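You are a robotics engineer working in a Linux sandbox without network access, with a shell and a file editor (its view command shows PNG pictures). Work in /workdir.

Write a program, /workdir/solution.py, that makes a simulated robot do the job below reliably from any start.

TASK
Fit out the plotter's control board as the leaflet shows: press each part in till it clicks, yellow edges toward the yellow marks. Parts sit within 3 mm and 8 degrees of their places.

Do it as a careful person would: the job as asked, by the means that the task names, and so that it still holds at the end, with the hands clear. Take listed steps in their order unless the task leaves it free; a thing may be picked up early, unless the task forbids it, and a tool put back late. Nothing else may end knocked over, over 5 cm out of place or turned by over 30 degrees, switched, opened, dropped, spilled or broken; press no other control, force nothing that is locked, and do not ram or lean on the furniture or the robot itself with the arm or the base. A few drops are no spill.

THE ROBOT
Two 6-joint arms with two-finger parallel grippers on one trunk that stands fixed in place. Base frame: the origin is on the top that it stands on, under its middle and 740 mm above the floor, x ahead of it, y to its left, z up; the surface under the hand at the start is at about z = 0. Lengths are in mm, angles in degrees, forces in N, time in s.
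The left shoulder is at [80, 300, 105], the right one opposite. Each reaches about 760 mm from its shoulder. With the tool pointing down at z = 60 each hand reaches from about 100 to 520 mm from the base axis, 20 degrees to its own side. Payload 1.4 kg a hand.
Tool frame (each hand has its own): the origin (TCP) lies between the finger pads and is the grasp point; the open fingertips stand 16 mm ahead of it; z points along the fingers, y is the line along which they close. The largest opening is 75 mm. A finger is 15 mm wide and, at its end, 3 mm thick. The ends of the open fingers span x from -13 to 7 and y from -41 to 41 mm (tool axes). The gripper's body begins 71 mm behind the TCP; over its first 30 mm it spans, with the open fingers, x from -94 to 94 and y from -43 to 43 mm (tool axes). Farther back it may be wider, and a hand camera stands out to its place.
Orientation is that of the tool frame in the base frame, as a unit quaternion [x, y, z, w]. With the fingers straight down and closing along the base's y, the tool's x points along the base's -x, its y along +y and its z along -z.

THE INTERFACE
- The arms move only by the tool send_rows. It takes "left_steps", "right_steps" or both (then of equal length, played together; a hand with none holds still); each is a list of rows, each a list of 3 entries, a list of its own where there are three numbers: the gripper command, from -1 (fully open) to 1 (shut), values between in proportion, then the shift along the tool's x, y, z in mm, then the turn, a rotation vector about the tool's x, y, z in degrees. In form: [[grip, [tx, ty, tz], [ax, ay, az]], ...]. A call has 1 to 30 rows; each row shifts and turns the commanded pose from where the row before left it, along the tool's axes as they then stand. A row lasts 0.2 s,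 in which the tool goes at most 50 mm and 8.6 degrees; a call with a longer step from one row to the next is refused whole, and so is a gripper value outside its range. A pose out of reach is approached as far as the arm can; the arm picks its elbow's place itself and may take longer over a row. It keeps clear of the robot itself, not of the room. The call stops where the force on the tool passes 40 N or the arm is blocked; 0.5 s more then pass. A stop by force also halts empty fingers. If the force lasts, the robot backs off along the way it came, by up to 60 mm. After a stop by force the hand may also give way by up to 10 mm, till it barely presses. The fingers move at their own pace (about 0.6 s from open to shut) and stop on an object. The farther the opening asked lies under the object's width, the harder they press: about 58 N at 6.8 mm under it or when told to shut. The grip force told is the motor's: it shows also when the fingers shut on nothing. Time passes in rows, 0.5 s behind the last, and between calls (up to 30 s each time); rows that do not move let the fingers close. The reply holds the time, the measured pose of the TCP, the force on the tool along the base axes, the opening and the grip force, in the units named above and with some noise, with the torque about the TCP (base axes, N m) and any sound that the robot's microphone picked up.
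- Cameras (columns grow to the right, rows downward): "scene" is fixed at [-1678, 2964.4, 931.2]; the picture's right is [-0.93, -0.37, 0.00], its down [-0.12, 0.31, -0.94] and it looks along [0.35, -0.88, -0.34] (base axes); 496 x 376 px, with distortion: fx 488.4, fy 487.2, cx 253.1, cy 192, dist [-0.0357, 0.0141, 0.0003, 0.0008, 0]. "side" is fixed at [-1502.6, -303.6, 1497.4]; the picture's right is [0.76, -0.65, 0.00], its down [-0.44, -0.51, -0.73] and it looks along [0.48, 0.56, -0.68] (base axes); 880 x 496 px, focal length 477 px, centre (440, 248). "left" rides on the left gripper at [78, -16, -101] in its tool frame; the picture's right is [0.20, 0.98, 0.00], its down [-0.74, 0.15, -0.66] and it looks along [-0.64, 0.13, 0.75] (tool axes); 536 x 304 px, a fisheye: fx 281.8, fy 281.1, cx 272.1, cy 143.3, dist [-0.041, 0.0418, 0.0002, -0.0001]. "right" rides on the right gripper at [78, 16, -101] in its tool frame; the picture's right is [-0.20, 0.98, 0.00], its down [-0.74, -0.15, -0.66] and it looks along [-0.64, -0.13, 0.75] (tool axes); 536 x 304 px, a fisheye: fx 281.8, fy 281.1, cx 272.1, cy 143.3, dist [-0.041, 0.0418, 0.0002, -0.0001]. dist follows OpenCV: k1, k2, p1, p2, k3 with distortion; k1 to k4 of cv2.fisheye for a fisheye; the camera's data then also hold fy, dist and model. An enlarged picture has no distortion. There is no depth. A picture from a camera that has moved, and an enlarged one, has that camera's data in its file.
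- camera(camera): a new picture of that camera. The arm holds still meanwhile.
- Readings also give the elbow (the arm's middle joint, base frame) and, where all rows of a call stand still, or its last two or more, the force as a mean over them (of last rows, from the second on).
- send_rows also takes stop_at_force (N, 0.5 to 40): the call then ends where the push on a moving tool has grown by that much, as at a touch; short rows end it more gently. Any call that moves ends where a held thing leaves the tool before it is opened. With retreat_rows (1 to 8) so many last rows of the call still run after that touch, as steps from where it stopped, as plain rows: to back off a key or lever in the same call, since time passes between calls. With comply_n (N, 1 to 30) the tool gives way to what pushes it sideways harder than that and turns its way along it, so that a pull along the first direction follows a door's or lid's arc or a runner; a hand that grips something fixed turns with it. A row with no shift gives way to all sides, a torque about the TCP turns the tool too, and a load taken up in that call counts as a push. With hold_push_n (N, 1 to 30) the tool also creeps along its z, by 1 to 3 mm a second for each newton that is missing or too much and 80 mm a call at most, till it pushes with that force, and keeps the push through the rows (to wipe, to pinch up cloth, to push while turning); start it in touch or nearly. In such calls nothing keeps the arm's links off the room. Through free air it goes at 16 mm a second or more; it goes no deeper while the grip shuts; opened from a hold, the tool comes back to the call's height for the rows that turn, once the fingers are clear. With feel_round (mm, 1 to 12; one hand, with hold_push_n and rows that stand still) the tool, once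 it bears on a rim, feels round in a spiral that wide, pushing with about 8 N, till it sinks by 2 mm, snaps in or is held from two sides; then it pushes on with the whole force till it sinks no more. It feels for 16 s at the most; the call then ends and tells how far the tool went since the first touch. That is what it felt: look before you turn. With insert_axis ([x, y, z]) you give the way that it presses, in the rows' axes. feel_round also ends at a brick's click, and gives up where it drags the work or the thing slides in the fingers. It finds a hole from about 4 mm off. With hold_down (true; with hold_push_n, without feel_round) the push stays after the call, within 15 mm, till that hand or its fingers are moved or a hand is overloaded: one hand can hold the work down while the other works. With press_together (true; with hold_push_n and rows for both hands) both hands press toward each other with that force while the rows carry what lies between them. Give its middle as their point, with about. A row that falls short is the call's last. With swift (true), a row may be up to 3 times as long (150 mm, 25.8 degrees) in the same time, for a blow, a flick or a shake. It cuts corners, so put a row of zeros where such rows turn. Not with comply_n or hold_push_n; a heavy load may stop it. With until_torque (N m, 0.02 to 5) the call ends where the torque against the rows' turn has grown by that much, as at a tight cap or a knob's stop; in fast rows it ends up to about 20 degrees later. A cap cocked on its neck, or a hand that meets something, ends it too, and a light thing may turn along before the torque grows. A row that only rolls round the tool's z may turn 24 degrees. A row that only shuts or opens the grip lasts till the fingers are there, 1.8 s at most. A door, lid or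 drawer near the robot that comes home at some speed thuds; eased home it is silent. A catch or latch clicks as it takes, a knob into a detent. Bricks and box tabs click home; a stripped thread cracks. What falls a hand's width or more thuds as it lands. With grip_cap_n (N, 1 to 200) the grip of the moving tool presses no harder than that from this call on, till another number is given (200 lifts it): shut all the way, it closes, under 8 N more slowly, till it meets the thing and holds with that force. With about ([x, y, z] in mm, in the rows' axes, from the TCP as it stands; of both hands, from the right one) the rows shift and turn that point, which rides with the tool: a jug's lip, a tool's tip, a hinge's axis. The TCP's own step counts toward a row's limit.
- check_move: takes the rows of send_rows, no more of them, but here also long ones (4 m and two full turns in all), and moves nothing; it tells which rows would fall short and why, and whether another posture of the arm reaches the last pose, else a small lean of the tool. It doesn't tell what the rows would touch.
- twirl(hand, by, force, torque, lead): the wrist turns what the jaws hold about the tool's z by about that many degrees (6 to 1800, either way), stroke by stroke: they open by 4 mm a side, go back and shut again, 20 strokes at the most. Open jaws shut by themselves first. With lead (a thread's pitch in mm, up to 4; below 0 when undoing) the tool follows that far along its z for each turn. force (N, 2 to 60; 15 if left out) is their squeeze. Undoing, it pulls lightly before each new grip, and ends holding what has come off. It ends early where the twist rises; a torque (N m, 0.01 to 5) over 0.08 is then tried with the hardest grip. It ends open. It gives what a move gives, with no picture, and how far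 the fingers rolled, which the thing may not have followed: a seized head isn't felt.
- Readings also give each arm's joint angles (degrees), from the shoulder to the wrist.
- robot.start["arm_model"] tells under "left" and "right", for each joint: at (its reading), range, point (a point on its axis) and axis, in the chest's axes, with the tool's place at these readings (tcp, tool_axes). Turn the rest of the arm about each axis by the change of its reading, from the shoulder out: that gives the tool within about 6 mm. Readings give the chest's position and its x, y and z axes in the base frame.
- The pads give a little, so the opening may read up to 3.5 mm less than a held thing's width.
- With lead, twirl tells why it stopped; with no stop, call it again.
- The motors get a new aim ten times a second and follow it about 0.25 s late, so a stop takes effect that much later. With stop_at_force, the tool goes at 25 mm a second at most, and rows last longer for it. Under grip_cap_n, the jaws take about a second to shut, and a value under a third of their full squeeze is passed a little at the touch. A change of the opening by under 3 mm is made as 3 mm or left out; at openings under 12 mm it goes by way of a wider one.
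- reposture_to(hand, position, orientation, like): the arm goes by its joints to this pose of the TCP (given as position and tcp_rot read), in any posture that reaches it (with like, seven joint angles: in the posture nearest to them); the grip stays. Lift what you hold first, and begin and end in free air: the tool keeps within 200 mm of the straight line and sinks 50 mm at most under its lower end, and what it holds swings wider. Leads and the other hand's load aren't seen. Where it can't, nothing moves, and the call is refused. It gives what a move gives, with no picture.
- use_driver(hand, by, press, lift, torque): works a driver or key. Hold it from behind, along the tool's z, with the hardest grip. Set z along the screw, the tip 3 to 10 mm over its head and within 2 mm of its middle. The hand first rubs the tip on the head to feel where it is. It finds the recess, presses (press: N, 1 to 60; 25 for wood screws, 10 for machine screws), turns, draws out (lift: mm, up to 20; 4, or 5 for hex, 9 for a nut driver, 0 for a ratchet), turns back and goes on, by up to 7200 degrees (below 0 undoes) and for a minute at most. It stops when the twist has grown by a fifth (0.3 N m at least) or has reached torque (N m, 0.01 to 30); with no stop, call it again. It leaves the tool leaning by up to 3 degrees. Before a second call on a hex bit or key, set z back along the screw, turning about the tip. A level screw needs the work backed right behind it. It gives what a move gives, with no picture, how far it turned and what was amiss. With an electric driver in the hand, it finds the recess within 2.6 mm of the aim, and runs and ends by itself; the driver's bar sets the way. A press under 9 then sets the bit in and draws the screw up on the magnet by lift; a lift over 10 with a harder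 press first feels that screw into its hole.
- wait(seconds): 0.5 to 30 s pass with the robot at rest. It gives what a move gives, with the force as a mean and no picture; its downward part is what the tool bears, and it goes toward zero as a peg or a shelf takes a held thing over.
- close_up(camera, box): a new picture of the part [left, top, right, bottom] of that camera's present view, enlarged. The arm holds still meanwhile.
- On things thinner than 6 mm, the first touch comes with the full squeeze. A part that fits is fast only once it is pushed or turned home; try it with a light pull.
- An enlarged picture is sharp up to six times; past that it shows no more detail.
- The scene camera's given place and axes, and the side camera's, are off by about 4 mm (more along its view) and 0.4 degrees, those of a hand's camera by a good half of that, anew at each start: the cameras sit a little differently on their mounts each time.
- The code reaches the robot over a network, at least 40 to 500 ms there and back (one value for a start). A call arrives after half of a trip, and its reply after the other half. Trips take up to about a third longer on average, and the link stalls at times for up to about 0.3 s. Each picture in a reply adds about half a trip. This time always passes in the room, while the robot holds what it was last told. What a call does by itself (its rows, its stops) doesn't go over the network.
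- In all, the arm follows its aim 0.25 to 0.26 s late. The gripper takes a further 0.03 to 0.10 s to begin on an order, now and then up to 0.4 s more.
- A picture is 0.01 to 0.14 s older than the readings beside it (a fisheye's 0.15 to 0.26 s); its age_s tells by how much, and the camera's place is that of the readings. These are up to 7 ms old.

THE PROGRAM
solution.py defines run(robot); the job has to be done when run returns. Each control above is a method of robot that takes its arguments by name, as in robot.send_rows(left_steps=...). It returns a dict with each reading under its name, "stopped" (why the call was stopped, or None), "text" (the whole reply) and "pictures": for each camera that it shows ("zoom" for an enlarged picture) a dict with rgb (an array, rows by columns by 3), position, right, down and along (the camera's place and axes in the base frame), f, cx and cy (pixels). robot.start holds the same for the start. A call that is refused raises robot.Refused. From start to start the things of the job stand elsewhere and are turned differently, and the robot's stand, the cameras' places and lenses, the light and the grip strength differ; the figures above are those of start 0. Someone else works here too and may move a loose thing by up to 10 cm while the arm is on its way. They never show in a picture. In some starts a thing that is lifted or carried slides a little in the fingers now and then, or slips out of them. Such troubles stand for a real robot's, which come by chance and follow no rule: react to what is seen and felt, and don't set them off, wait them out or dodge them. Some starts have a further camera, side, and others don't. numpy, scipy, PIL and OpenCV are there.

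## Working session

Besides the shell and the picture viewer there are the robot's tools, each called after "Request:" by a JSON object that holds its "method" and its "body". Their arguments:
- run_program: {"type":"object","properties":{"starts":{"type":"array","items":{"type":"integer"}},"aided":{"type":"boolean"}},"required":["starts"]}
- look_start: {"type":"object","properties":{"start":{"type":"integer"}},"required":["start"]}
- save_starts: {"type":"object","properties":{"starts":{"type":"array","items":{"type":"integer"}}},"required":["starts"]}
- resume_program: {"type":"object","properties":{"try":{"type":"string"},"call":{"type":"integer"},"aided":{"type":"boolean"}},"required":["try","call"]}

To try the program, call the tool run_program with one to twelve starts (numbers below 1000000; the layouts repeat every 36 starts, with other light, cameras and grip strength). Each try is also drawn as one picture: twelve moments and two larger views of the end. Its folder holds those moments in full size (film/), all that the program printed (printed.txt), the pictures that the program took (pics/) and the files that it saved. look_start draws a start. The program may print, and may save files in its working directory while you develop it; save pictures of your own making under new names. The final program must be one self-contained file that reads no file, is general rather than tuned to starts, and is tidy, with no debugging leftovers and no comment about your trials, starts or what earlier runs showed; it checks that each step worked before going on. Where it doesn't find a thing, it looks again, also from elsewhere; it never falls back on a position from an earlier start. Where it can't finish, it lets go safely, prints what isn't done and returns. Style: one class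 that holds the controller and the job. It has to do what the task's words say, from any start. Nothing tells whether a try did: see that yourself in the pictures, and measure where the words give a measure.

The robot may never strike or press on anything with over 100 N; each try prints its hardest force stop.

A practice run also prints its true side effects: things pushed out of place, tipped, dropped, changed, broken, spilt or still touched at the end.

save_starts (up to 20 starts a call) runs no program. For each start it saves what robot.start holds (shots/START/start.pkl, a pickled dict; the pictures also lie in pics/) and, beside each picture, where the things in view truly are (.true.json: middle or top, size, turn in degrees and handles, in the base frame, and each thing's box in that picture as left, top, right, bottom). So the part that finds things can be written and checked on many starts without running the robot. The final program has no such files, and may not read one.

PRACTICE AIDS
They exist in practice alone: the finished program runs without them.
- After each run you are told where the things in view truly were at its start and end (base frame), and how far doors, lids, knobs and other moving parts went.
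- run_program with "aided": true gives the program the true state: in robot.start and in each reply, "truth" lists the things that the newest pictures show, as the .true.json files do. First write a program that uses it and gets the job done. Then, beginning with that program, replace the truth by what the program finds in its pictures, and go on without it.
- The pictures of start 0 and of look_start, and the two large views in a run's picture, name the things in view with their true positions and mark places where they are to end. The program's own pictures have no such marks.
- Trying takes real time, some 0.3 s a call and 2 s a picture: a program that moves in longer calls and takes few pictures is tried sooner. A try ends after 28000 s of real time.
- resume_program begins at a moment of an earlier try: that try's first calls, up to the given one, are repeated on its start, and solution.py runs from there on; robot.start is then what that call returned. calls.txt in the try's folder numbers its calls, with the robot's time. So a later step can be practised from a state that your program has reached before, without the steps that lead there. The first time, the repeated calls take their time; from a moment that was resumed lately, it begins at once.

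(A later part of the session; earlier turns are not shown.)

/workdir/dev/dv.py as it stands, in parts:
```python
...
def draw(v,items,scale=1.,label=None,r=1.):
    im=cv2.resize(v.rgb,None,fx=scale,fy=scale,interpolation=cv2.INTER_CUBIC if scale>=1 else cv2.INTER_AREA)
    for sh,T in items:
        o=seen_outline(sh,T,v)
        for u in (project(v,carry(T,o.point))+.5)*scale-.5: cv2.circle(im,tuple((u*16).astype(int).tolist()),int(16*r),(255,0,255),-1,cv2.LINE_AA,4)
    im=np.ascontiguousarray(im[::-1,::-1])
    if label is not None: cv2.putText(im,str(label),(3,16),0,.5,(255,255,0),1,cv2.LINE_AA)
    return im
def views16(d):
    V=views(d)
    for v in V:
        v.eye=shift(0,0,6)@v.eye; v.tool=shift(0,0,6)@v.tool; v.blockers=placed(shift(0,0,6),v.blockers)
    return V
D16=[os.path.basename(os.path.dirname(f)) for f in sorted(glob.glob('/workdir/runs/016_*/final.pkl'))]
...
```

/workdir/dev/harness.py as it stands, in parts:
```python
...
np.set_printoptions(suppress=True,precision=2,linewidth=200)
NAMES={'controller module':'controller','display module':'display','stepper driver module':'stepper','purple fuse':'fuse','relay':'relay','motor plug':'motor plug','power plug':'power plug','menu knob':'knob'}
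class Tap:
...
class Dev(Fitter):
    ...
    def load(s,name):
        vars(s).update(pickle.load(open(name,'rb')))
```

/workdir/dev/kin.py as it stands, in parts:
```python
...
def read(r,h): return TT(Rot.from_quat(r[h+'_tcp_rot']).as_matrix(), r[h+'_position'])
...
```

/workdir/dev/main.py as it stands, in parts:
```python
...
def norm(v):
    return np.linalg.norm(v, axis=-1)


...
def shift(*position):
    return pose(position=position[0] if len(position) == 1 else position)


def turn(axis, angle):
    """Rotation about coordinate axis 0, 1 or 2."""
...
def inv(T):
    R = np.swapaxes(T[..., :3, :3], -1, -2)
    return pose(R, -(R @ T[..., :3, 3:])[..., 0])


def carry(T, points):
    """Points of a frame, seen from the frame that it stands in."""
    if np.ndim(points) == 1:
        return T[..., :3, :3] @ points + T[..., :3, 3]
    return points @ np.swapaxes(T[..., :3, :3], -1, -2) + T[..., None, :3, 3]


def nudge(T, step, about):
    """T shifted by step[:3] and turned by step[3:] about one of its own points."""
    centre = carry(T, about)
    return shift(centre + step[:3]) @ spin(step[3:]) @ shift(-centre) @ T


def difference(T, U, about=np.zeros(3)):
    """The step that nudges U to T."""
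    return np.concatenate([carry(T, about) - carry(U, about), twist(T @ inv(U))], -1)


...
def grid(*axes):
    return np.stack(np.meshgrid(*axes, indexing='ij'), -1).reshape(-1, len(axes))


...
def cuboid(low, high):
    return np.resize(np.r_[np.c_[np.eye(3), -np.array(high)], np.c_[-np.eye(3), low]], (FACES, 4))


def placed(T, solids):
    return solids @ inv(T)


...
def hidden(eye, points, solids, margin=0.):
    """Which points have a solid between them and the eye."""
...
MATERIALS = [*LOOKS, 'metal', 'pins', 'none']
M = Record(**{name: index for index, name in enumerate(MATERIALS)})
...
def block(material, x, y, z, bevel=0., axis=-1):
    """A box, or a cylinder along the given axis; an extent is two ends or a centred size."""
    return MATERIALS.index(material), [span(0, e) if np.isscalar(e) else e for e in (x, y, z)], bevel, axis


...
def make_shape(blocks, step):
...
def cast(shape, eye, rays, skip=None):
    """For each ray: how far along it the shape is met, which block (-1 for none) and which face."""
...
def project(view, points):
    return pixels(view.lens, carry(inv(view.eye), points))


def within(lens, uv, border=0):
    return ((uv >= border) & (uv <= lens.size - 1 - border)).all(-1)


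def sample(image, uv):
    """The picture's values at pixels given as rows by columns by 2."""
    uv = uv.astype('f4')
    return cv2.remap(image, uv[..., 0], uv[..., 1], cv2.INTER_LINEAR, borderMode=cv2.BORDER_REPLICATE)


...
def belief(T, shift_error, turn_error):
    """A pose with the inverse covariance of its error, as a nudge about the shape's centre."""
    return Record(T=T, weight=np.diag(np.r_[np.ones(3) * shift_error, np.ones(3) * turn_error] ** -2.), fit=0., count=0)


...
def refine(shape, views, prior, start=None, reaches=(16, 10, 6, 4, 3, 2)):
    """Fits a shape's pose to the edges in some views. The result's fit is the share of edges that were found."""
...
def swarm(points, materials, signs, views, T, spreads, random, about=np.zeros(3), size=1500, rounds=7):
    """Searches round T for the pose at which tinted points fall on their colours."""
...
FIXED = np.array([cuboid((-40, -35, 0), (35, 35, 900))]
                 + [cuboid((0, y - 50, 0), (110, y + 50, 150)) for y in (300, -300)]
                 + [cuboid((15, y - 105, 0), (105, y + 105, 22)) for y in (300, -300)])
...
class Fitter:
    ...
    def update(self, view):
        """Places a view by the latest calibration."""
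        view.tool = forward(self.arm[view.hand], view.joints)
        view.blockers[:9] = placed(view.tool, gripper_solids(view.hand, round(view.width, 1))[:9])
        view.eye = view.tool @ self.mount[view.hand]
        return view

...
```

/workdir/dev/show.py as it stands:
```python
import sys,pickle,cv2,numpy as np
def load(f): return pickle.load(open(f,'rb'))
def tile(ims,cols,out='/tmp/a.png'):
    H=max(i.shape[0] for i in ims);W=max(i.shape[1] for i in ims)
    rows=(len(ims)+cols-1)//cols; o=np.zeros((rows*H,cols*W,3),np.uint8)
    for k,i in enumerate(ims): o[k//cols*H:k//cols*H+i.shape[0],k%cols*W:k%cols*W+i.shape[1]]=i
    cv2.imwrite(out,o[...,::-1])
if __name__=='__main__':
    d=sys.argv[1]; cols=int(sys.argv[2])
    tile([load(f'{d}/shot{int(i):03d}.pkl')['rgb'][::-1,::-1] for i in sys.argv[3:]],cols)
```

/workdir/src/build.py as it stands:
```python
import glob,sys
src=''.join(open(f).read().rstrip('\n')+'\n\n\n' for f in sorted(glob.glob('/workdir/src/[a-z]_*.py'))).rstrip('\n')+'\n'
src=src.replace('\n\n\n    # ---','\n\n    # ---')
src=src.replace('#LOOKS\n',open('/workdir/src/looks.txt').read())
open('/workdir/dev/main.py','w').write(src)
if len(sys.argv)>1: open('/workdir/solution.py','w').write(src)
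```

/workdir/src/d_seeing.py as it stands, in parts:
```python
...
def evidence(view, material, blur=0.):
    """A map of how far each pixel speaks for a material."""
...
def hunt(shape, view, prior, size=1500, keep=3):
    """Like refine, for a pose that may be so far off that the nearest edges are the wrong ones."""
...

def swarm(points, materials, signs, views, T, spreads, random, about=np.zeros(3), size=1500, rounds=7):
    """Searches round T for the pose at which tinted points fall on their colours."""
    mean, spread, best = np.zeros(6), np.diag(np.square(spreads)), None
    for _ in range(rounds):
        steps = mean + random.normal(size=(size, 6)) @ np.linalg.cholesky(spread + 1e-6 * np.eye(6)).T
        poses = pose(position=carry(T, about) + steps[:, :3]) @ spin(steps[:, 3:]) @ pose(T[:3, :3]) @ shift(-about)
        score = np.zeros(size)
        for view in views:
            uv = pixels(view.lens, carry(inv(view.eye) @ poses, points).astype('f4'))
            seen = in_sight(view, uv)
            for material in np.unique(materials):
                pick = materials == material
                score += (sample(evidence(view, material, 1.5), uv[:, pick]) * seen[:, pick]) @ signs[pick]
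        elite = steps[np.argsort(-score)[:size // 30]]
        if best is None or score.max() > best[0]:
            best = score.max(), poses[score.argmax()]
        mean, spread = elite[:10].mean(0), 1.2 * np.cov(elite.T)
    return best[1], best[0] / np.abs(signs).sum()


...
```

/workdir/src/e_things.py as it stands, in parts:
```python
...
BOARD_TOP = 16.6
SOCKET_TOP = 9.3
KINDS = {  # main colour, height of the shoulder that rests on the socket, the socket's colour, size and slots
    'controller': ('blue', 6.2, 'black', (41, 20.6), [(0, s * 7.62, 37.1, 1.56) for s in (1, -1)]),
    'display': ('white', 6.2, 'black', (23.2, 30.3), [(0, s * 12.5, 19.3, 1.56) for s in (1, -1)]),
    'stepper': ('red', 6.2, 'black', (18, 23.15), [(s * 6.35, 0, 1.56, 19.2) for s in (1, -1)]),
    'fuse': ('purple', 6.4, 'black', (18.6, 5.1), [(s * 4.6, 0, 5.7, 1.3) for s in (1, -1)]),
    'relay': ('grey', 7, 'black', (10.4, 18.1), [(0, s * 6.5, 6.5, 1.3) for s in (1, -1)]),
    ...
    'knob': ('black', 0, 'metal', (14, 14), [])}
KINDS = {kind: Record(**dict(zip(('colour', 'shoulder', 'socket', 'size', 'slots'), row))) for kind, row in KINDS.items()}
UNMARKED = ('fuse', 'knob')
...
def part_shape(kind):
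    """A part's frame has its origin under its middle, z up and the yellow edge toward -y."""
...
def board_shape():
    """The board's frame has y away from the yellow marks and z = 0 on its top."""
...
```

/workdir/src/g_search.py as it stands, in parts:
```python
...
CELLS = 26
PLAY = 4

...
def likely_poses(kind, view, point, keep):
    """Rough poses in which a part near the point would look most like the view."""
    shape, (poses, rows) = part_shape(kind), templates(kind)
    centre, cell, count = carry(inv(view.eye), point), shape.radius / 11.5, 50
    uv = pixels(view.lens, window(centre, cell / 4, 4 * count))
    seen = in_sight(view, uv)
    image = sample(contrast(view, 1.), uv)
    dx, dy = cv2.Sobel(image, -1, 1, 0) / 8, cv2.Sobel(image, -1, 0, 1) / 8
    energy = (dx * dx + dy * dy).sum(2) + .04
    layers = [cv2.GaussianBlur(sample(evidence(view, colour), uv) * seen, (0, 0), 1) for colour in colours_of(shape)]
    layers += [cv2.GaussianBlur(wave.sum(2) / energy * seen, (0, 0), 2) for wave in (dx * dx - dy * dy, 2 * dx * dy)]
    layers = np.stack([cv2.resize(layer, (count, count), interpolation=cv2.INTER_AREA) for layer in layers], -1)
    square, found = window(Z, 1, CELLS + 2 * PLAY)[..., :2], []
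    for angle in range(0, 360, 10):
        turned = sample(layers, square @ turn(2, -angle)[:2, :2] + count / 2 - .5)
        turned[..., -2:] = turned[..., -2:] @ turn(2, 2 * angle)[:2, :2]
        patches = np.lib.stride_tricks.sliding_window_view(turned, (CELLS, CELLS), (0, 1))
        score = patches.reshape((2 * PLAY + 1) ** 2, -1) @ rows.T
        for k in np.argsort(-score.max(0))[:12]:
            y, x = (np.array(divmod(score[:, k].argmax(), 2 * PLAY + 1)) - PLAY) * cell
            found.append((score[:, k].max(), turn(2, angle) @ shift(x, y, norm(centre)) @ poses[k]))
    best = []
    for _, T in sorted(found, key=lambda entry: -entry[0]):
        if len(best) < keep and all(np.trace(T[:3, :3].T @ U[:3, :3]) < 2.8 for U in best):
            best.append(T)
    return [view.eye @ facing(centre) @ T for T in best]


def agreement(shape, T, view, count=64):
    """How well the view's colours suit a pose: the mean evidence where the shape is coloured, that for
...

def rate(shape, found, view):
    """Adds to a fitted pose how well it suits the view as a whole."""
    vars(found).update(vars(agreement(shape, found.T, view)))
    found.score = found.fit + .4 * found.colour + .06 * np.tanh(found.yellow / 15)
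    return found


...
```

View /tmp/a.png

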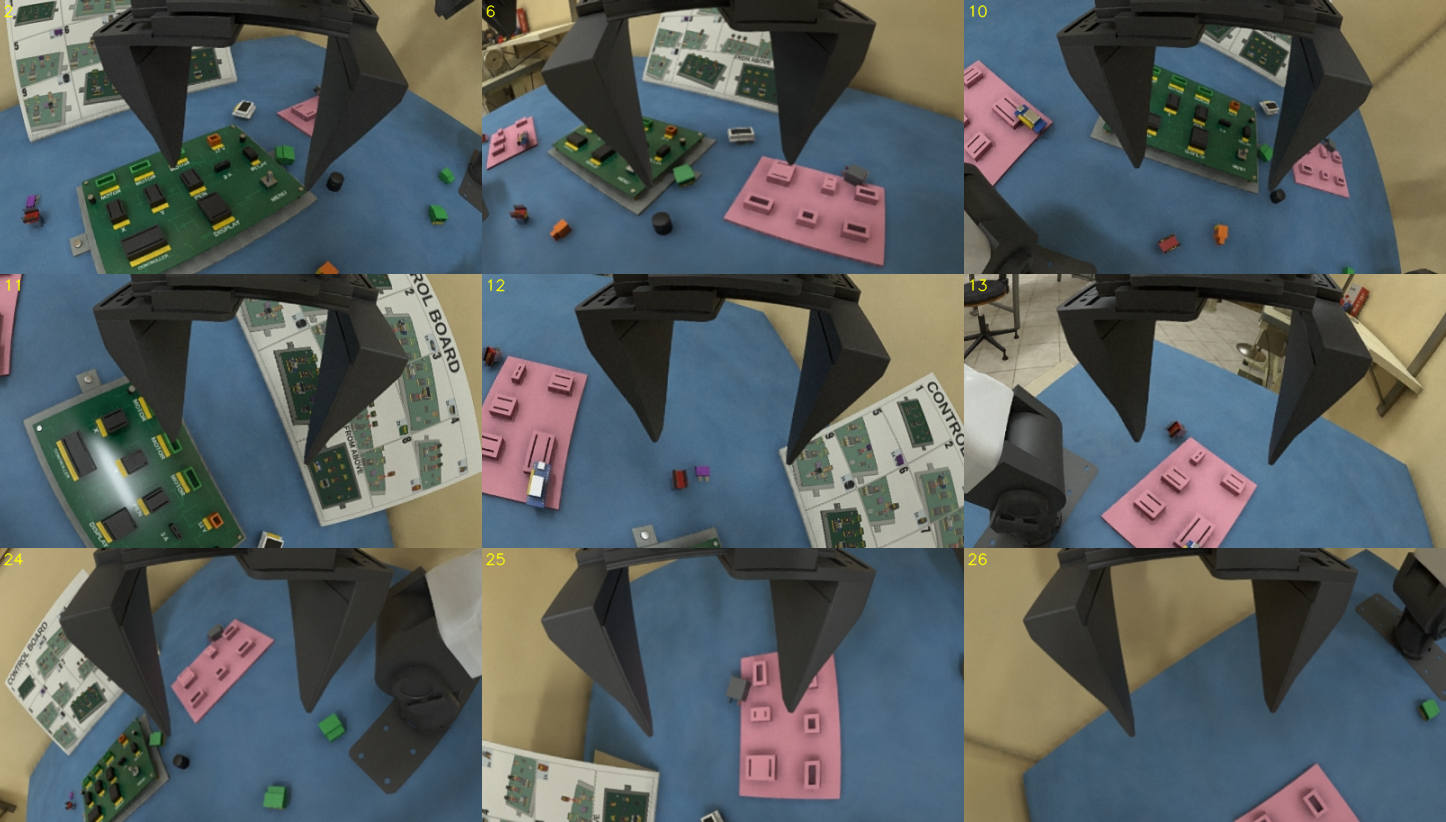

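```bash
cd /workdir; cat >> src/e_things.py <<'E'


@lru_cache(None)
def leaflet_shape():
    """The leaflet's frame has its origin at the middle of its foot, and y up the sheet."""
    return make_shape([block('white', 420, (0, 297), (-1, 0))], 6.)


def leaflet_tints():
    xs, ys = np.linspace(-200, 200, 17), np.linspace(10, 287, 12)
    margin, inside = np.r_[grid(xs, (6, 291), (0,)), grid((-204, 204), ys, (0,))], grid(xs[::2], ys[::2], (0,))
    foot, ring = grid(xs, (-3,), (9, 25)), np.r_[grid(xs, (307,), (0,)), grid((-219, 219), ys, (0,))]
    counts = [len(points) for points in (margin, inside, foot, ring)]
    return np.r_[margin, inside, foot, ring], np.repeat([M.white, M.table] * 2, counts)[::1], np.repeat([1, -.5, 1, -1], counts)
E
sed -i 's/np.repeat(\[M.white, M.table\] \* 2, counts)\[::1\]/np.repeat([M.white, M.table, M.table, M.white], counts)/' src/e_things.py; python3 src/build.py
cat > dev/t11.py <<'E'
from dv import *
rng=np.random.default_rng(0); ims=[]
for d in D16:
    V=[v for v in views16(d) if v.lens.bend is not None and v.n<10]; fin=load(f'/workdir/runs/{d}/final.pkl')
    t=[t for t in fin[3] if t['name']=='leaflet'][0]; t0=time.time(); cy=fin[0][1,3]
    out=[]
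    for n in range(3):
        guess=shift(530,cy,0)@turn(2,-90)@turn(0,63)
        T,s=swarm(*leaflet_tints(),V,guess,(35,100,3,.7,.7,6),rng,size=1500,rounds=8)
        r=refine(leaflet_shape(),V,belief(T,15,(1,1,4)),reaches=(8,6,4,3,2))
        out.append((r.fit,s,r.T))
    r=max(out,key=lambda o:o[0]); T=r[2]
    print(d,len(V),np.array([o[:2] for o in out]).ravel(),carry(T,leaflet_shape().centre)-t['centre'],'%.1f'%(np.degrees(np.arctan2(T[1,0],T[0,0]))-t['yaw']),'%.1f'%np.degrees(np.arcsin(T[2,1])),'%.1fs'%(time.time()-t0))
    ims+=[draw(v,[(leaflet_shape(),T)],.7) for v in V[:2]]
tile(ims[:12],4)
E
python3 dev/t11.py
```

```text
016_start11 2 [0.62 0.49 0.62 0.49 0.62 0.49] [-41.71 -20.67  11.67] -5.4 66.4 1.9s
016_start12 2 [0.46 0.6  0.42 0.53 0.47 0.56] [-53.99  -3.61 -18.14] 9.4 64.5 1.5s
016_start13 2 [0.67 0.69 0.43 0.65 0.67 0.68] [-52.46  11.9   28.71] -3.9 68.3 1.7s
016_start14 2 [0.63 0.6  0.63 0.6  0.62 0.6 ] [-27.8   -6.37  -8.02] 0.9 61.0 1.7s
016_start15 2 [0.53 0.58 0.54 0.55 0.53 0.57] [-25.55  25.98  -8.97] 0.6 59.7 1.7s
016_start17 2 [0.69 0.43 0.29 0.41 0.6  0.43] [-26.22  -1.7    6.31] -3.2 60.4 1.7s
016_start18 2 [0.56 0.51 0.55 0.5  0.56 0.51] [-25.23   3.7   12.49] 6.2 66.2 1.7s
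```

View /tmp/a.png

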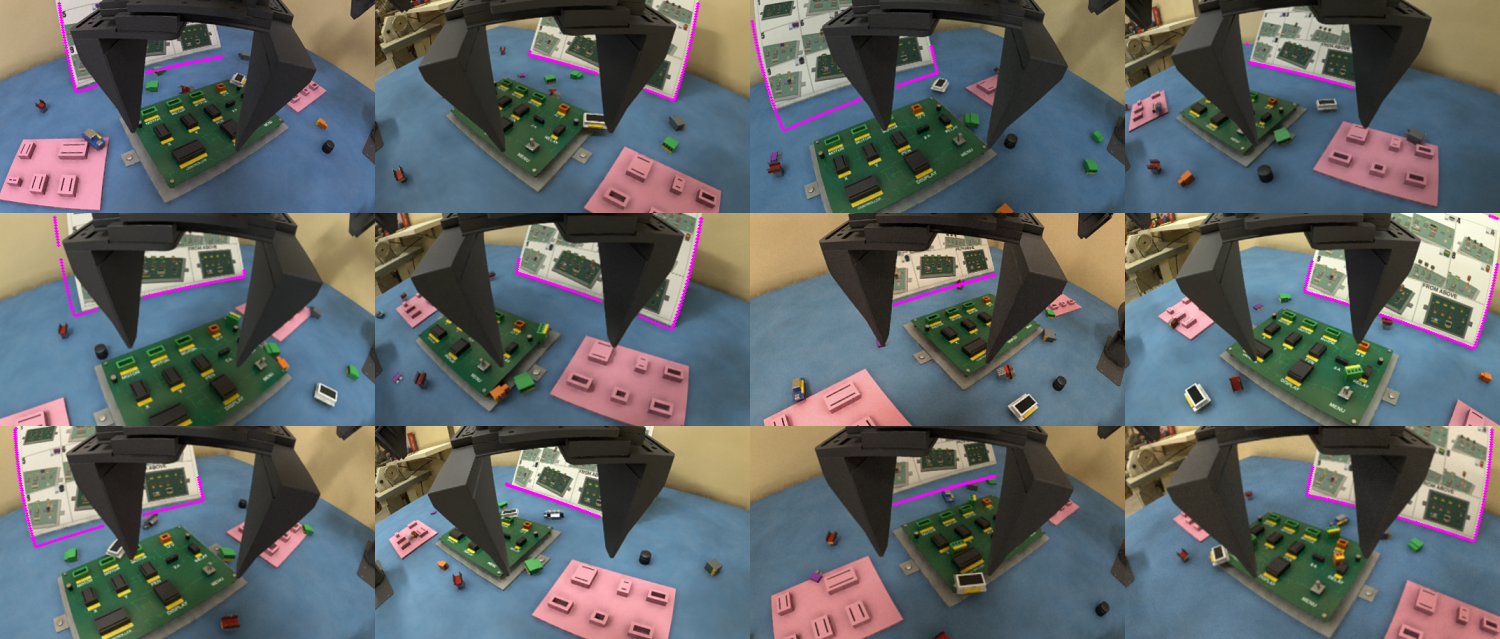

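```bash
cd /workdir; sed -i "s/v.lens.bend is not None and v.n<10/v.tag=='survey'/; s/for v in V\[:2\]/for v in V if len(seen_outline(leaflet_shape(),T,v).index)>40/" dev/t11.py; python3 dev/t11.py
```

```text
016_start11 8 [0.67 1.2  0.67 1.22 0.66 1.24] [-20.38  11.81 -12.76] 2.0 66.8 5.7s
016_start12 7 [0.54 0.88 0.54 0.88 0.3  0.87] [-20.67  27.42  -3.25] 5.0 66.3 5.0s
016_start13 8 [0.63 1.36 0.63 1.36 0.64 1.34] [-17.51   3.11 -13.11] -2.1 62.4 5.3s
016_start14 8 [0.64 1.51 0.64 1.51 0.65 1.51] [-16.65  -2.08  -8.23] -0.0 65.9 6.7s
016_start15 7 [0.42 0.91 0.37 0.91 0.49 0.91] [-20.97  30.99  -6.57] 2.0 64.0 5.3s
016_start17 8 [0.66 1.56 0.66 1.55 0.67 1.56] [-30.27  15.77  -4.54] 1.4 64.3 5.5s
016_start18 8 [0.69 1.3  0.66 1.32 0.63 1.33] [-27.04  -2.35  -7.92] -1.9 65.4 5.7s
```

View /tmp/a.png

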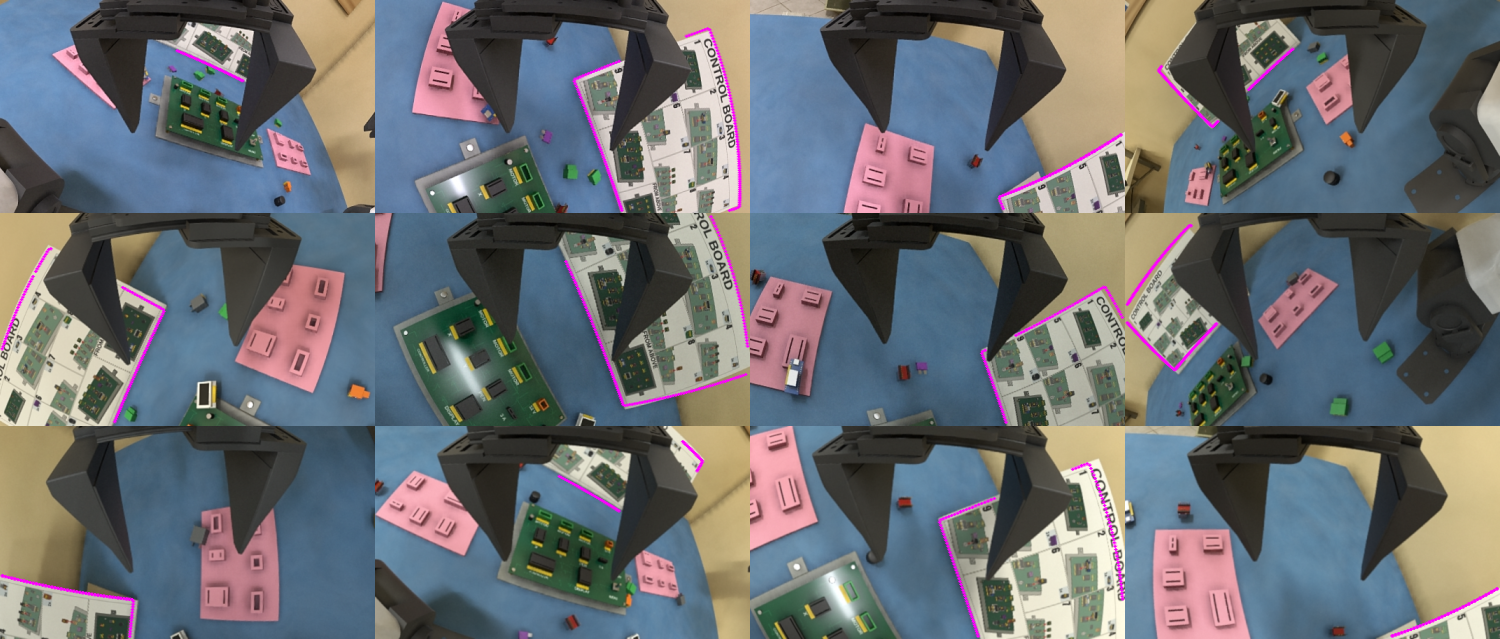

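```bash
cd /workdir; python3 - <<'E'
s=open('src/d_seeing.py').read()
a=s.index("def swarm(")
s=s[:a]+'''def merged(shape, known, found, view):
    """Weighs a pose fitted in one view, whose distance is its weakest side, against what was known."""
    sight = np.r_[carry(found.T, shape.centre) - view.eye[:3, 3], 0, 0, 0]
    spread = np.linalg.inv(found.weight) + .01 ** 2 * np.outer(sight, sight) + np.diag(np.repeat([.15, .6], 3) ** 2)
    weight = np.linalg.inv(spread) + known.weight
    step = np.linalg.solve(weight, known.weight @ difference(known.T, found.T, shape.centre))
    return nudge(found.T, step, shape.centre), weight


'''+s[a:]
open('src/d_seeing.py','w').write(s)

s=open('src/g_search.py').read()
s=s.replace("PLAY = 4","PLAY = 6").replace("shape.radius / 11.5, 50","shape.radius / 11.5, 56")
a=s.index("def rate(")
s=s[:a]+'''def rated(shape, view, T, shift_error, turn_error, **options):
    """The pose near T that suits a view best, with a score for edges and colours together."""
    found = hunt(shape, view, belief(T, shift_error, turn_error), **options)
    vars(found).update(vars(agreement(shape, found.T, view)))
    found.score = found.fit + .4 * found.colour + .06 * np.tanh(found.yellow / 15)
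    found.good = found.fit > .5 and found.score > .62 and found.count > 60
    return found


def hypotheses(kind, view, point):
    """The poses that a part of this kind near the point may have, the likeliest first."""
    shape = part_shape(kind)
    found = [rated(shape, view, T, 4, 7, size=600, keep=1) for T in likely_poses(kind, view, point, 6)]
    best = max(found, key=lambda each: each.score).T
    found += [rated(shape, view, best @ turn(2, angle), 3, 4) for angle in (0, 180)]
    return sorted(found, key=lambda each: -each.score)


# ---------------------------------------------------------------- clues on the bench

SPOT_ROWS = (234, 600)
SPOTS = grid(3. * np.arange(SPOT_ROWS[0]) - 40, 3. * np.arange(SPOT_ROWS[1]) - 900, (12,)).astype('f4')
NEUTRAL = (M.white, M.grey, M.black, M.metal)


def spot_map(index, values):
    return np.bincount(index, values, len(SPOTS)).astype('f4').reshape(SPOT_ROWS)


def chart(view, spots, board, solids):
    """Lays a wide view out on the bench: at which spots it shows each kind's colour that is not the board's own."""
    eye = view.eye[:3, 3]
    index = np.nonzero(norm(spots - eye) < 2.1 * eye[2])[0]
    index = index[within(view.lens, project(view, spots[index]), 2)]
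    index = index[~hidden(eye, spots[index], view.blockers[:9], 2)]
    index = index[~hidden(eye, spots[index], np.r_[view.blockers[9:], solids], 8)]
    uv, shape, clues = project(view, spots[index])[None], board_shape(), {}
    behind = shape.material[cast(shape, carry(inv(board), eye), (spots[index] - eye) @ board[:3, :3])[1]]
    for kind, row in KINDS.items():
        colour = MATERIALS.index(row.colour)
        own = cv2.dilate(spot_map(index, np.isin(behind, NEUTRAL if colour in NEUTRAL else colour)), np.ones((3, 3)))
        values = np.concatenate([sample(evidence(view, colour), part)[0] for part in np.array_split(uv, 8, 1)])
        clues[kind] = np.maximum(values, 0) * (own.ravel()[index] == 0)
    return Record(eye=eye, index=index, points=spots[index], clues=clues)


def strike(sheet, solids):
    """Takes the clues out of a chart that these solids account for."""
    rays = sheet.points - sheet.eye
    covered = hidden(sheet.eye, sheet.eye + rays * (sheet.eye[2] / -rays[:, 2:]), solids, 4)
    for values in sheet.clues.values():
        values[covered] = 0


def clue_map(sheets, kind):
    """How much of a part's colour shows round each spot, as a share of what is usual."""
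    index = np.concatenate([sheet.index for sheet in sheets])
    size = KINDS[kind].blob / 3
    total, seen = (cv2.GaussianBlur(spot_map(index, values), (0, 0), size)
                   for values in (np.concatenate([sheet.clues[kind] for sheet in sheets]), None))
    return (total / (seen + .5)).ravel()
'''
open('src/g_search.py','w').write(s)

s=open('src/e_things.py').read()
s=s.replace("# main colour, height of the shoulder that rests on the socket, the socket's colour, size and slots","# main colour and its patch's radius, height of the shoulder on the socket, the socket's colour, size and slots")
for k,c,b in (('controller','blue',8),('display','white',9),('stepper','red',5),('fuse','purple',5),('relay','grey',7),('motor plug','green',6),('power plug','orange',5),('knob','black',6)):
    s=s.replace(f"'{k}': ('{c}', ",f"'{k}': ('{c}', {b}, ")
s=s.replace("('colour', 'shoulder',","('colour', 'blob', 'shoulder',")
open('src/e_things.py','w').write(s)
E
python3 src/build.py; cat > dev/t12.py <<'E'
from dv import *
from harness import NAMES
res={}
for d in D16:
    V=[v for v in views16(d) if v.tag=='survey']; fin=load(f'/workdir/runs/{d}/final.pkl'); board=shift(*fin[0][:2,3],BOARD_TOP)@turn(2,-90)
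    t=[t for t in fin[3] if t['name']=='leaflet'][0]; L=shift(t['centre'][0],t['centre'][1],0)@turn(2,t['yaw'])
    spots=SPOTS.copy(); spots[(np.abs(carry(inv(board),spots)[:,:2])<(112,75)).all(1),2]=27; spots[np.abs(spots[:,1]-board[1,3])>640]=9999
    solids=np.r_[FIXED,[placed(L@shift(0,-96,0)@turn(0,63),cuboid((-215,0,-130),(215,300,0)))]]
    t0=time.time(); S=[chart(v,spots,board,solids) for v in V]; t1=time.time()
    P=[(NAMES[t['name']],np.array(t['centre'])) for t in fin[3] if t['name'] in NAMES]
    for kind in KINDS:
        m=clue_map(S,kind); row=[]
        for n in range(6):
            i=m.argmax(); p=spots[i]; dd=[norm(c[:2]-p[:2]) for k,c in P]; j=np.argmin(dd)
            row.append('%.2f%s'%(m[i],'*' if P[j][0]==kind and dd[j]<28 else P[j][0][:3] if dd[j]<28 else '(%d,%d)'%(p[0],p[1]-board[1,3]))); m[norm(spots-p)<27]=0
        res.setdefault(kind,[]).append(' '.join(row))
print(t1-t0,time.time()-t1)
for k,r in res.items(): print(k); print('\n'.join('   '+x for x in r))
E
python3 dev/t12.py
```

```text
1.342836856842041 0.1914830207824707
controller
   0.08(359,-186) 0.08* 0.07(362,-270) 0.06(362,-213) 0.06(248,-189) 0.06(248,164)
   0.22* 0.17* 0.06(404,-231) 0.06(326,-384) 0.06(398,-204) 0.05(251,350)
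   0.32* 0.11* 0.10ste 0.10(281,-621) 0.09(164,-636) 0.09(377,-267)
   0.24* 0.18ste 0.11* 0.11ste 0.09fus 0.07(233,384)
   0.13(419,372) 0.09(152,186) 0.08ste 0.07(335,-353) 0.07(149,282) 0.07(362,-350)
   0.24* 0.08* 0.08(251,-196) 0.07(299,355) 0.07(230,217) 0.07(320,-178)
   0.39* 0.26* 0.09(263,357) 0.09(371,237) 0.09(371,207) 0.08(293,357)
display
   0.68(167,635) 0.68(140,635) 0.68(194,635) 0.68(113,635) 0.67(455,-627) 0.65(164,-633)
   0.59(659,-621) 0.59(602,-624) 0.58(632,-624) 0.57(575,-624) 0.51(278,-636) 0.51(464,-630)
   0.72(179,629) 0.70(152,626) 0.70(125,626) 0.70(419,-621) 0.68(98,626) 0.66(392,-621)
   0.74(170,630) 0.73(143,630) 0.73(197,630) 0.73(116,630) 0.71(89,633) 0.64(407,-626)
   0.61(359,633) 0.58(32,630) 0.58(59,630) 0.57(86,633) 0.57(5,633) 0.56(-22,633)
   0.75(128,628) 0.74(155,628) 0.74(182,631) 0.73(209,631) 0.68(101,628) 0.66(521,76)
   0.65(185,-626) 0.63(227,-623) 0.63(449,630) 0.63(548,627) 0.62(254,-623) 0.61(128,636)
stepper
   0.38* 0.36* 0.32(389,0) 0.25(317,221) 0.22(287,-321) 0.19(347,-333)
   0.42* 0.42* 0.36* 0.29(191,329) 0.29(173,281) 0.29(248,311)
   0.54* 0.53* 0.34(296,311) 0.29* 0.29(230,212) 0.21(284,206)
   0.57* 0.42* 0.30* 0.28(269,-245) 0.24(314,354) 0.23(257,-299)
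   0.50* 0.42* 0.40(179,246) 0.33(281,-308) 0.32* 0.30(188,198)
   0.52* 0.47* 0.42* 0.25(332,319) 0.19(287,-319) 0.17(284,-247)
   0.40* 0.38* 0.25(338,-332) 0.23(278,-323) 0.20(281,-209) 0.16(278,-266)
fuse
   0.39* 0.09(389,62) 0.00(410,95) 0.00* 0.00(404,122) 0.00(437,140)
   0.40* 0.00* 0.00ste 0.00(407,227) 0.00(9999,9854) 0.00(9999,9854)
   0.28* 0.00* 0.00* 0.00(95,86) 0.00(128,89) 0.00(9999,9917)
   0.26* 0.01(368,156) 0.00* 0.00(359,183) 0.00* 0.00*
   0.41* 0.00(296,321) 0.00(320,345) 0.00* 0.00* 0.00(296,294)
   0.46* 0.00(356,301) 0.00* 0.00(329,271) 0.00* 0.00*
   0.29* 0.01(191,237) 0.00* 0.00(164,264) 0.00* 0.00(164,237)
relay
   0.58* 0.51(542,176) 0.51(545,134) 0.51(554,-39) 0.51(554,-66) 0.50(548,44)
   0.60* 0.51dis 0.48(560,110) 0.45(560,149) 0.43(560,83) 0.39(557,56)
   0.66* 0.58(485,-114) 0.57(491,-87) 0.57(497,-15) 0.55(494,-54) 0.50(479,-168)
   0.58* 0.47(515,-263) 0.43(512,-212) 0.39(44,114) 0.38(110,618) 0.38dis
   0.72* 0.64(563,168) 0.53(560,141) 0.50(548,84) 0.47(551,111) 0.47(545,57)
   0.65* 0.52(521,46) 0.50(515,73) 0.49(512,100) 0.48(542,-169) 0.48(521,19)
   0.69* 0.61(554,12) 0.60(548,-23) 0.57(542,-155) 0.56(548,-50) 0.55(557,60)
motor plug
   0.63* 0.56* 0.55* 0.10(350,50) 0.08* 0.06*
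   0.66* 0.58* 0.56* 0.21(347,56) 0.19(350,17) 0.18(353,-27)
   0.71* 0.58* 0.35* 0.14(323,-9) 0.12(323,35) 0.11*
   0.71* 0.64* 0.39* 0.10(308,60) 0.09(356,54) 0.09(359,12)
   0.72* 0.57* 0.28(383,78) 0.13(383,33) 0.12dis 0.04*
   0.68* 0.33* 0.30* 0.27* 0.16(371,37) 0.10(368,-10)
   0.74* 0.68* 0.66* 0.07* 0.05(260,0) 0.05(257,39)
power plug
   0.63* 0.03* 0.03(350,-78) 0.02ste 0.01ste 0.00*
   0.56* 0.20(356,-81) 0.09ste 0.06(392,-60) 0.04(407,-78) 0.02con
   0.45* 0.15(323,-63) 0.11* 0.02ste 0.01* 0.01ste
   0.71* 0.03ste 0.02ste 0.01* 0.00* 0.00*
   0.15ste 0.15(383,-68) 0.01(269,-335) 0.00ste 0.00ste 0.00(404,-59)
   0.38* 0.13(368,-61) 0.06ste 0.06ste 0.02ste 0.01*
   0.54* 0.05ste 0.02ste 0.02ste 0.01(389,-74) 0.00(395,-47)
knob
   0.56* 0.53(377,632) 0.38(9999,9965) 0.34(122,-636) 0.32(473,-618) 0.31(95,-633)
   0.62(116,-513) 0.55dis 0.50* 0.45(257,-630) 0.44rel 0.34(119,-540)
   0.49* 0.45dis 0.44(248,620) 0.37(56,-627) 0.34(269,638) 0.33(83,-630)
   0.64(281,624) 0.55(341,618) 0.53dis 0.50(257,639) 0.50(428,627) 0.49(308,636)
   0.72(272,633) 0.64(176,636) 0.63(137,630) 0.61* 0.61(299,633) 0.57(9999,9858)
   0.34rel 0.22(248,634) 0.19(9999,10012) 0.17(524,118) 0.17(485,-619) 0.16ste
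   0.61(287,630) 0.51(386,636) 0.49(425,630) 0.48(347,630) 0.48dis 0.47(257,630)
```

```bash
cd /workdir; python3 - <<'E'
s=open('src/g_search.py').read()
a=s.index("    uv, shape, clues = project"); b=s.index("def strike")
s=s[:a]+'''    uv, shape = np.array_split(project(view, spots[index])[None], 8, 1), board_shape()
    behind = shape.material[cast(shape, carry(inv(board), eye), (spots[index] - eye) @ board[:3, :3])[1]]

    def showing(material):
        return np.concatenate([sample(evidence(view, material), part)[0] for part in uv])

    def clear_of(*materials):
        return cv2.dilate(spot_map(index, np.isin(behind, materials)), np.ones((3, 3))).ravel()[index] == 0

    odd = np.maximum(-np.max([*map(showing, (M.table, M.pink, M.pcb))], 0), 0) * clear_of(*NEUTRAL, M.yellow, M.green, M.orange)
    clues = {}
    for kind, row in KINDS.items():
        colour = MATERIALS.index(row.colour)
        clues[kind] = (np.maximum(showing(colour), 0) * (clear_of(*NEUTRAL) if colour in NEUTRAL else clear_of(colour))
                       + odd * (.5 if kind == 'controller' else .15))
    return Record(eye=eye, index=index, points=spots[index], clues=clues)


'''+s[b:]
a=s.index("    return (total / (seen + .5)).ravel()")
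s=s[:a]+'''    share = total / (seen + .5)
    bands = [cv2.morphologyEx(share, cv2.MORPH_OPEN, np.ones(size)) for size in ((1, 23), (23, 1))]
    return (share - np.maximum(*bands)).ravel()
'''
open('src/g_search.py','w').write(s)
E
python3 src/build.py; sed -i 's/>640\]=9999/>625]=9999/; s/cuboid((-215,0,-130),(215,300,0))/cuboid((-220,-5,-130),(220,305,10))/' dev/t12.py; python3 dev/t12.py; cat dev/colours.py dev/colfit.py | cut -c1-250
```

```text
1.265059471130371 0.19481539726257324
controller
   0.27fus 0.25pow 0.23kno 0.22rel 0.21ste 0.20mot
   0.38* 0.30* 0.25dis 0.24rel 0.23pow 0.23ste
   0.47* 0.27dis 0.26ste 0.25ste 0.23ste 0.22rel
   0.43* 0.35ste 0.30dis 0.30pow 0.29fus 0.24rel
   0.27ste 0.26rel 0.24fus 0.24ste 0.23kno 0.22mot
   0.34* 0.26ste 0.24mot 0.23rel 0.23ste 0.22ste
   0.55* 0.29* 0.27rel 0.26mot 0.25ste 0.25fus
display
   0.16* 0.15(539,173) 0.13(9999,9965) 0.12(284,101) 0.11(452,-624) 0.09(551,-9)
   0.37(-40,-606) 0.27con 0.26* 0.21(9999,9854) 0.20(446,-135) 0.18(-40,-579)
   0.28con 0.20* 0.17(413,617) 0.17(272,623) 0.15(9999,9917) 0.11(305,71)
   0.27con 0.24(299,-95) 0.21(44,111) 0.19* 0.14(359,618) 0.13(314,624)
   0.23(308,9) 0.21(326,-32) 0.21ste 0.20* 0.16con 0.15(557,165)
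   0.34(497,-622) 0.33(9999,10012) 0.19con 0.16(524,-613) 0.12(383,616) 0.12(470,-622)
   0.26* 0.24con 0.14(9999,10071) 0.13* 0.12(260,624) 0.10(386,-602)
stepper
   0.47* 0.43* 0.38(389,0) 0.24(317,218) 0.22(287,-321) 0.19(347,-333)
   0.51* 0.50* 0.43* 0.29(191,329) 0.28(248,311) 0.28(173,281)
   0.64* 0.62* 0.38* 0.34(293,311) 0.28(230,212) 0.22rel
   0.68* 0.52* 0.28* 0.24(314,354) 0.23(260,300) 0.23(260,-296)
   0.60* 0.51* 0.35(179,246) 0.35* 0.31(281,-308) 0.28(185,198)
   0.63* 0.56* 0.51* 0.25(332,319) 0.19(287,-319) 0.17(350,-334)
   0.47* 0.46* 0.24(338,-332) 0.22* 0.22(278,-320) 0.19(281,-209)
fuse
   0.49* 0.12(389,62) 0.10pow 0.10kno 0.09mot 0.09ste
   0.47* 0.10ste 0.10mot 0.10rel 0.10dis 0.09pow
   0.34* 0.10ste 0.10ste 0.09dis 0.09rel 0.09ste
   0.34* 0.11pow 0.11ste 0.11dis 0.10ste 0.10mot
   0.50* 0.11kno 0.11mot 0.11ste 0.10rel 0.09ste
   0.54* 0.11ste 0.11mot 0.10ste 0.10ste 0.09pow
   0.37* 0.11mot 0.11ste 0.10mot 0.10rel 0.09mot
relay
   0.63* 0.22dis 0.19kno 0.19(284,95) 0.17(533,176) 0.17dis
   0.68* 0.53dis 0.36dis 0.22con 0.20(563,212) 0.18(464,-159)
   0.74* 0.32dis 0.32con 0.26con 0.20(416,611) 0.18(302,71)
   0.65* 0.42dis 0.40dis 0.39(44,114) 0.34kno 0.22(299,-95)
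   0.77* 0.36dis 0.35con 0.32(560,171) 0.27dis 0.25(443,-398)
   0.71* 0.28con 0.18(503,103) 0.13dis 0.13(503,76) 0.11(530,-19)
   0.77* 0.39dis 0.39con 0.28dis 0.21ste 0.20kno
motor plug
   0.71* 0.62* 0.62* 0.10(350,50) 0.09kno 0.09pow
   0.74* 0.62* 0.58* 0.15(356,-27) 0.15(347,56) 0.14(353,14)
   0.75* 0.63* 0.37* 0.13(323,-9) 0.13* 0.11(323,35)
   0.80* 0.72* 0.40* 0.11pow 0.10ste 0.10dis
   0.81* 0.64* 0.27(383,78) 0.11(383,33) 0.10dis 0.09ste
   0.78* 0.35* 0.31* 0.26* 0.15(371,37) 0.10ste
   0.84* 0.77* 0.74* 0.09ste 0.09rel 0.08con
power plug
   0.73* 0.10kno 0.10fus 0.10ste 0.09mot 0.08ste
   0.65* 0.22(356,-81) 0.19ste 0.10con 0.10mot 0.10rel
   0.49* 0.15(323,-63) 0.13* 0.11ste 0.11ste 0.09ste
   0.82* 0.12ste 0.11dis 0.10ste 0.10mot 0.10rel
   0.24ste 0.15(383,-68) 0.11ste 0.11mot 0.11kno 0.10rel
   0.46* 0.14ste 0.13mot 0.13ste 0.12ste 0.11mot
   0.63* 0.16ste 0.11mot 0.11ste 0.10mot 0.10rel
knob
   0.65* 0.29rel 0.23(374,623) 0.22(9999,9965) 0.22(284,-624) 0.19(416,623)
   0.63dis 0.55* 0.52rel 0.36(113,-513) 0.28ste 0.28dis
   0.56* 0.54dis 0.35rel 0.27ste 0.24(248,620) 0.24con
   0.63dis 0.46* 0.40rel 0.33ste 0.27(284,621) 0.27ste
   0.70* 0.48dis 0.48rel 0.29(110,-371) 0.27dis 0.22(110,-344)
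   0.41rel 0.21ste 0.21ste 0.18(485,-619) 0.17(521,115) 0.16(9999,10012)
   0.56dis 0.55* 0.46rel 0.27ste 0.23con 0.21(287,621)
from bundle import *
import main
rng=np.random.default_rng(0)
def labelled(sh,T,v,n=90):
    pts=carry(v.eye,window(carry(inv(v.eye)@T,sh.centre),2*sh.radius/n,n)).reshape(-1,3); eye=carry(inv(T),v.eye[:3,3]); rays=carry(inv(T),pts)-eye
    depth,idx,_=cast(sh,eye,rays); lab=sh.material[idx].reshape(n,n).astype('u1'); k=np.ones((3,3),'u1'); ok=((cv2.erode(lab,k)==cv2.dilate(lab,k))&(lab<M.metal)).ravel()
    P=carry(T,eye+depth[ok,None]*rays[ok]); s=shows(v,P,margin=3); im=cv2.GaussianBlur(v.rgb*v.gain.astype('f4'),(0,0),.7)
    if not s.any(): return np.zeros((0,3)),np.zeros(0,int)
    return sample(im,project(v,P[s])[None])[0],lab.ravel()[ok][s]
def add(S,rgb,lab,n=60):
    for m in np.unique(lab):
        x=rgb[lab==m]
        if len(x)>8: S.setdefault(m,[]).append(x[rng.integers(len(x),size=n)])
if __name__=='__main__':
  S={}
  for x in load('labels2.pkl'):
    if x['r'].fit>.62: add(S,*labelled(part_shape(x['k']),x['r'].T,load16(x)))
  for o in load('boardobs.pkl'):
    add(S,*labelled(board_shape(),o['T'],o['v'],160),15)
    im=cv2.GaussianBlur(o['v'].rgb*o['v'].gain.astype('f4'),(0,0),.7).reshape(-1,3); r,g,b=im.T; im=im[(b>1.15*r)&(g>1.05*r)&(b>g)&(g>30)]; add(S,im,np.zeros(len(im),int))
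  H=make_shape([block('pink',176,120,(0,5),.5)],2.)
  for o in load('holderobs.pkl'): add(S,*labelled(H,o['T'],o['v']),150)
  for x in load('labels2.pkl'):
    v=load16(x); im=cv2.GaussianBlur(v.rgb*v.gain.astype('f4'),(0,0),.7)[::4,::4].reshape(-1,3); r,g,b=im.T; im=im[(b>1.1*r)&(g>1.05*r)&(b>g)&(g>25)&(b<1.32*g)]
    if x['k']!='controller': add(S,im,np.zeros(len(im),int),30)
  pickle.dump({m:np.concatenate(x) for m,x in S.items()},open('samples.pkl','wb'))
from dv import *
S=load('samples.pkl'); lines=[]
W=1500;im=np.full((700,W,3),40,'u1')
for m,name in enumerate(LOOKS):
    t=tones(S[m]); w=np.ones(len(t))
    for _ in range(30):
        mu=np.average(t,0,w); C=((t-mu).T*w)@(t-mu)/len(t)+np.diag([.1,.012,.008])**2; d=(((t-mu)@np.linalg.inv(C))*(t-mu)).sum(1); w=15/(12+d)*(d<30)
    L=np.linalg.cholesky(C); v=[LOOKS[name][0],*mu,*L[np.tril_indices(3)]]
    lines.append(f"    '{name}': ("+', '.join(('%.3f'%x).rstrip('0').rstrip('.').replace('0.','.',1) if abs(x)<1 and abs(x)>=.0005 else '%.2f'%x if abs(x)>=1 else '0' for x in v)+'),\n')
    for p,c in list(zip(t,S[m]))[::max(1,len(t)//900)]:
        c=np.clip(c*1.2,0,255).tolist(); cv2.circle(im,(int(330+p[1]*600),int(400-p[2]*500)),2,c,-1); cv2.circle(im,(int(1080+p[1]*600),int(700-(p[0]-2.8)*230)),2,c,-1)
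open('/workdir/src/looks.txt','w').write(''.join(lines)); print(''.join(lines)); cv2.imwrite('/tmp/b.png',im[...,::-1])
```

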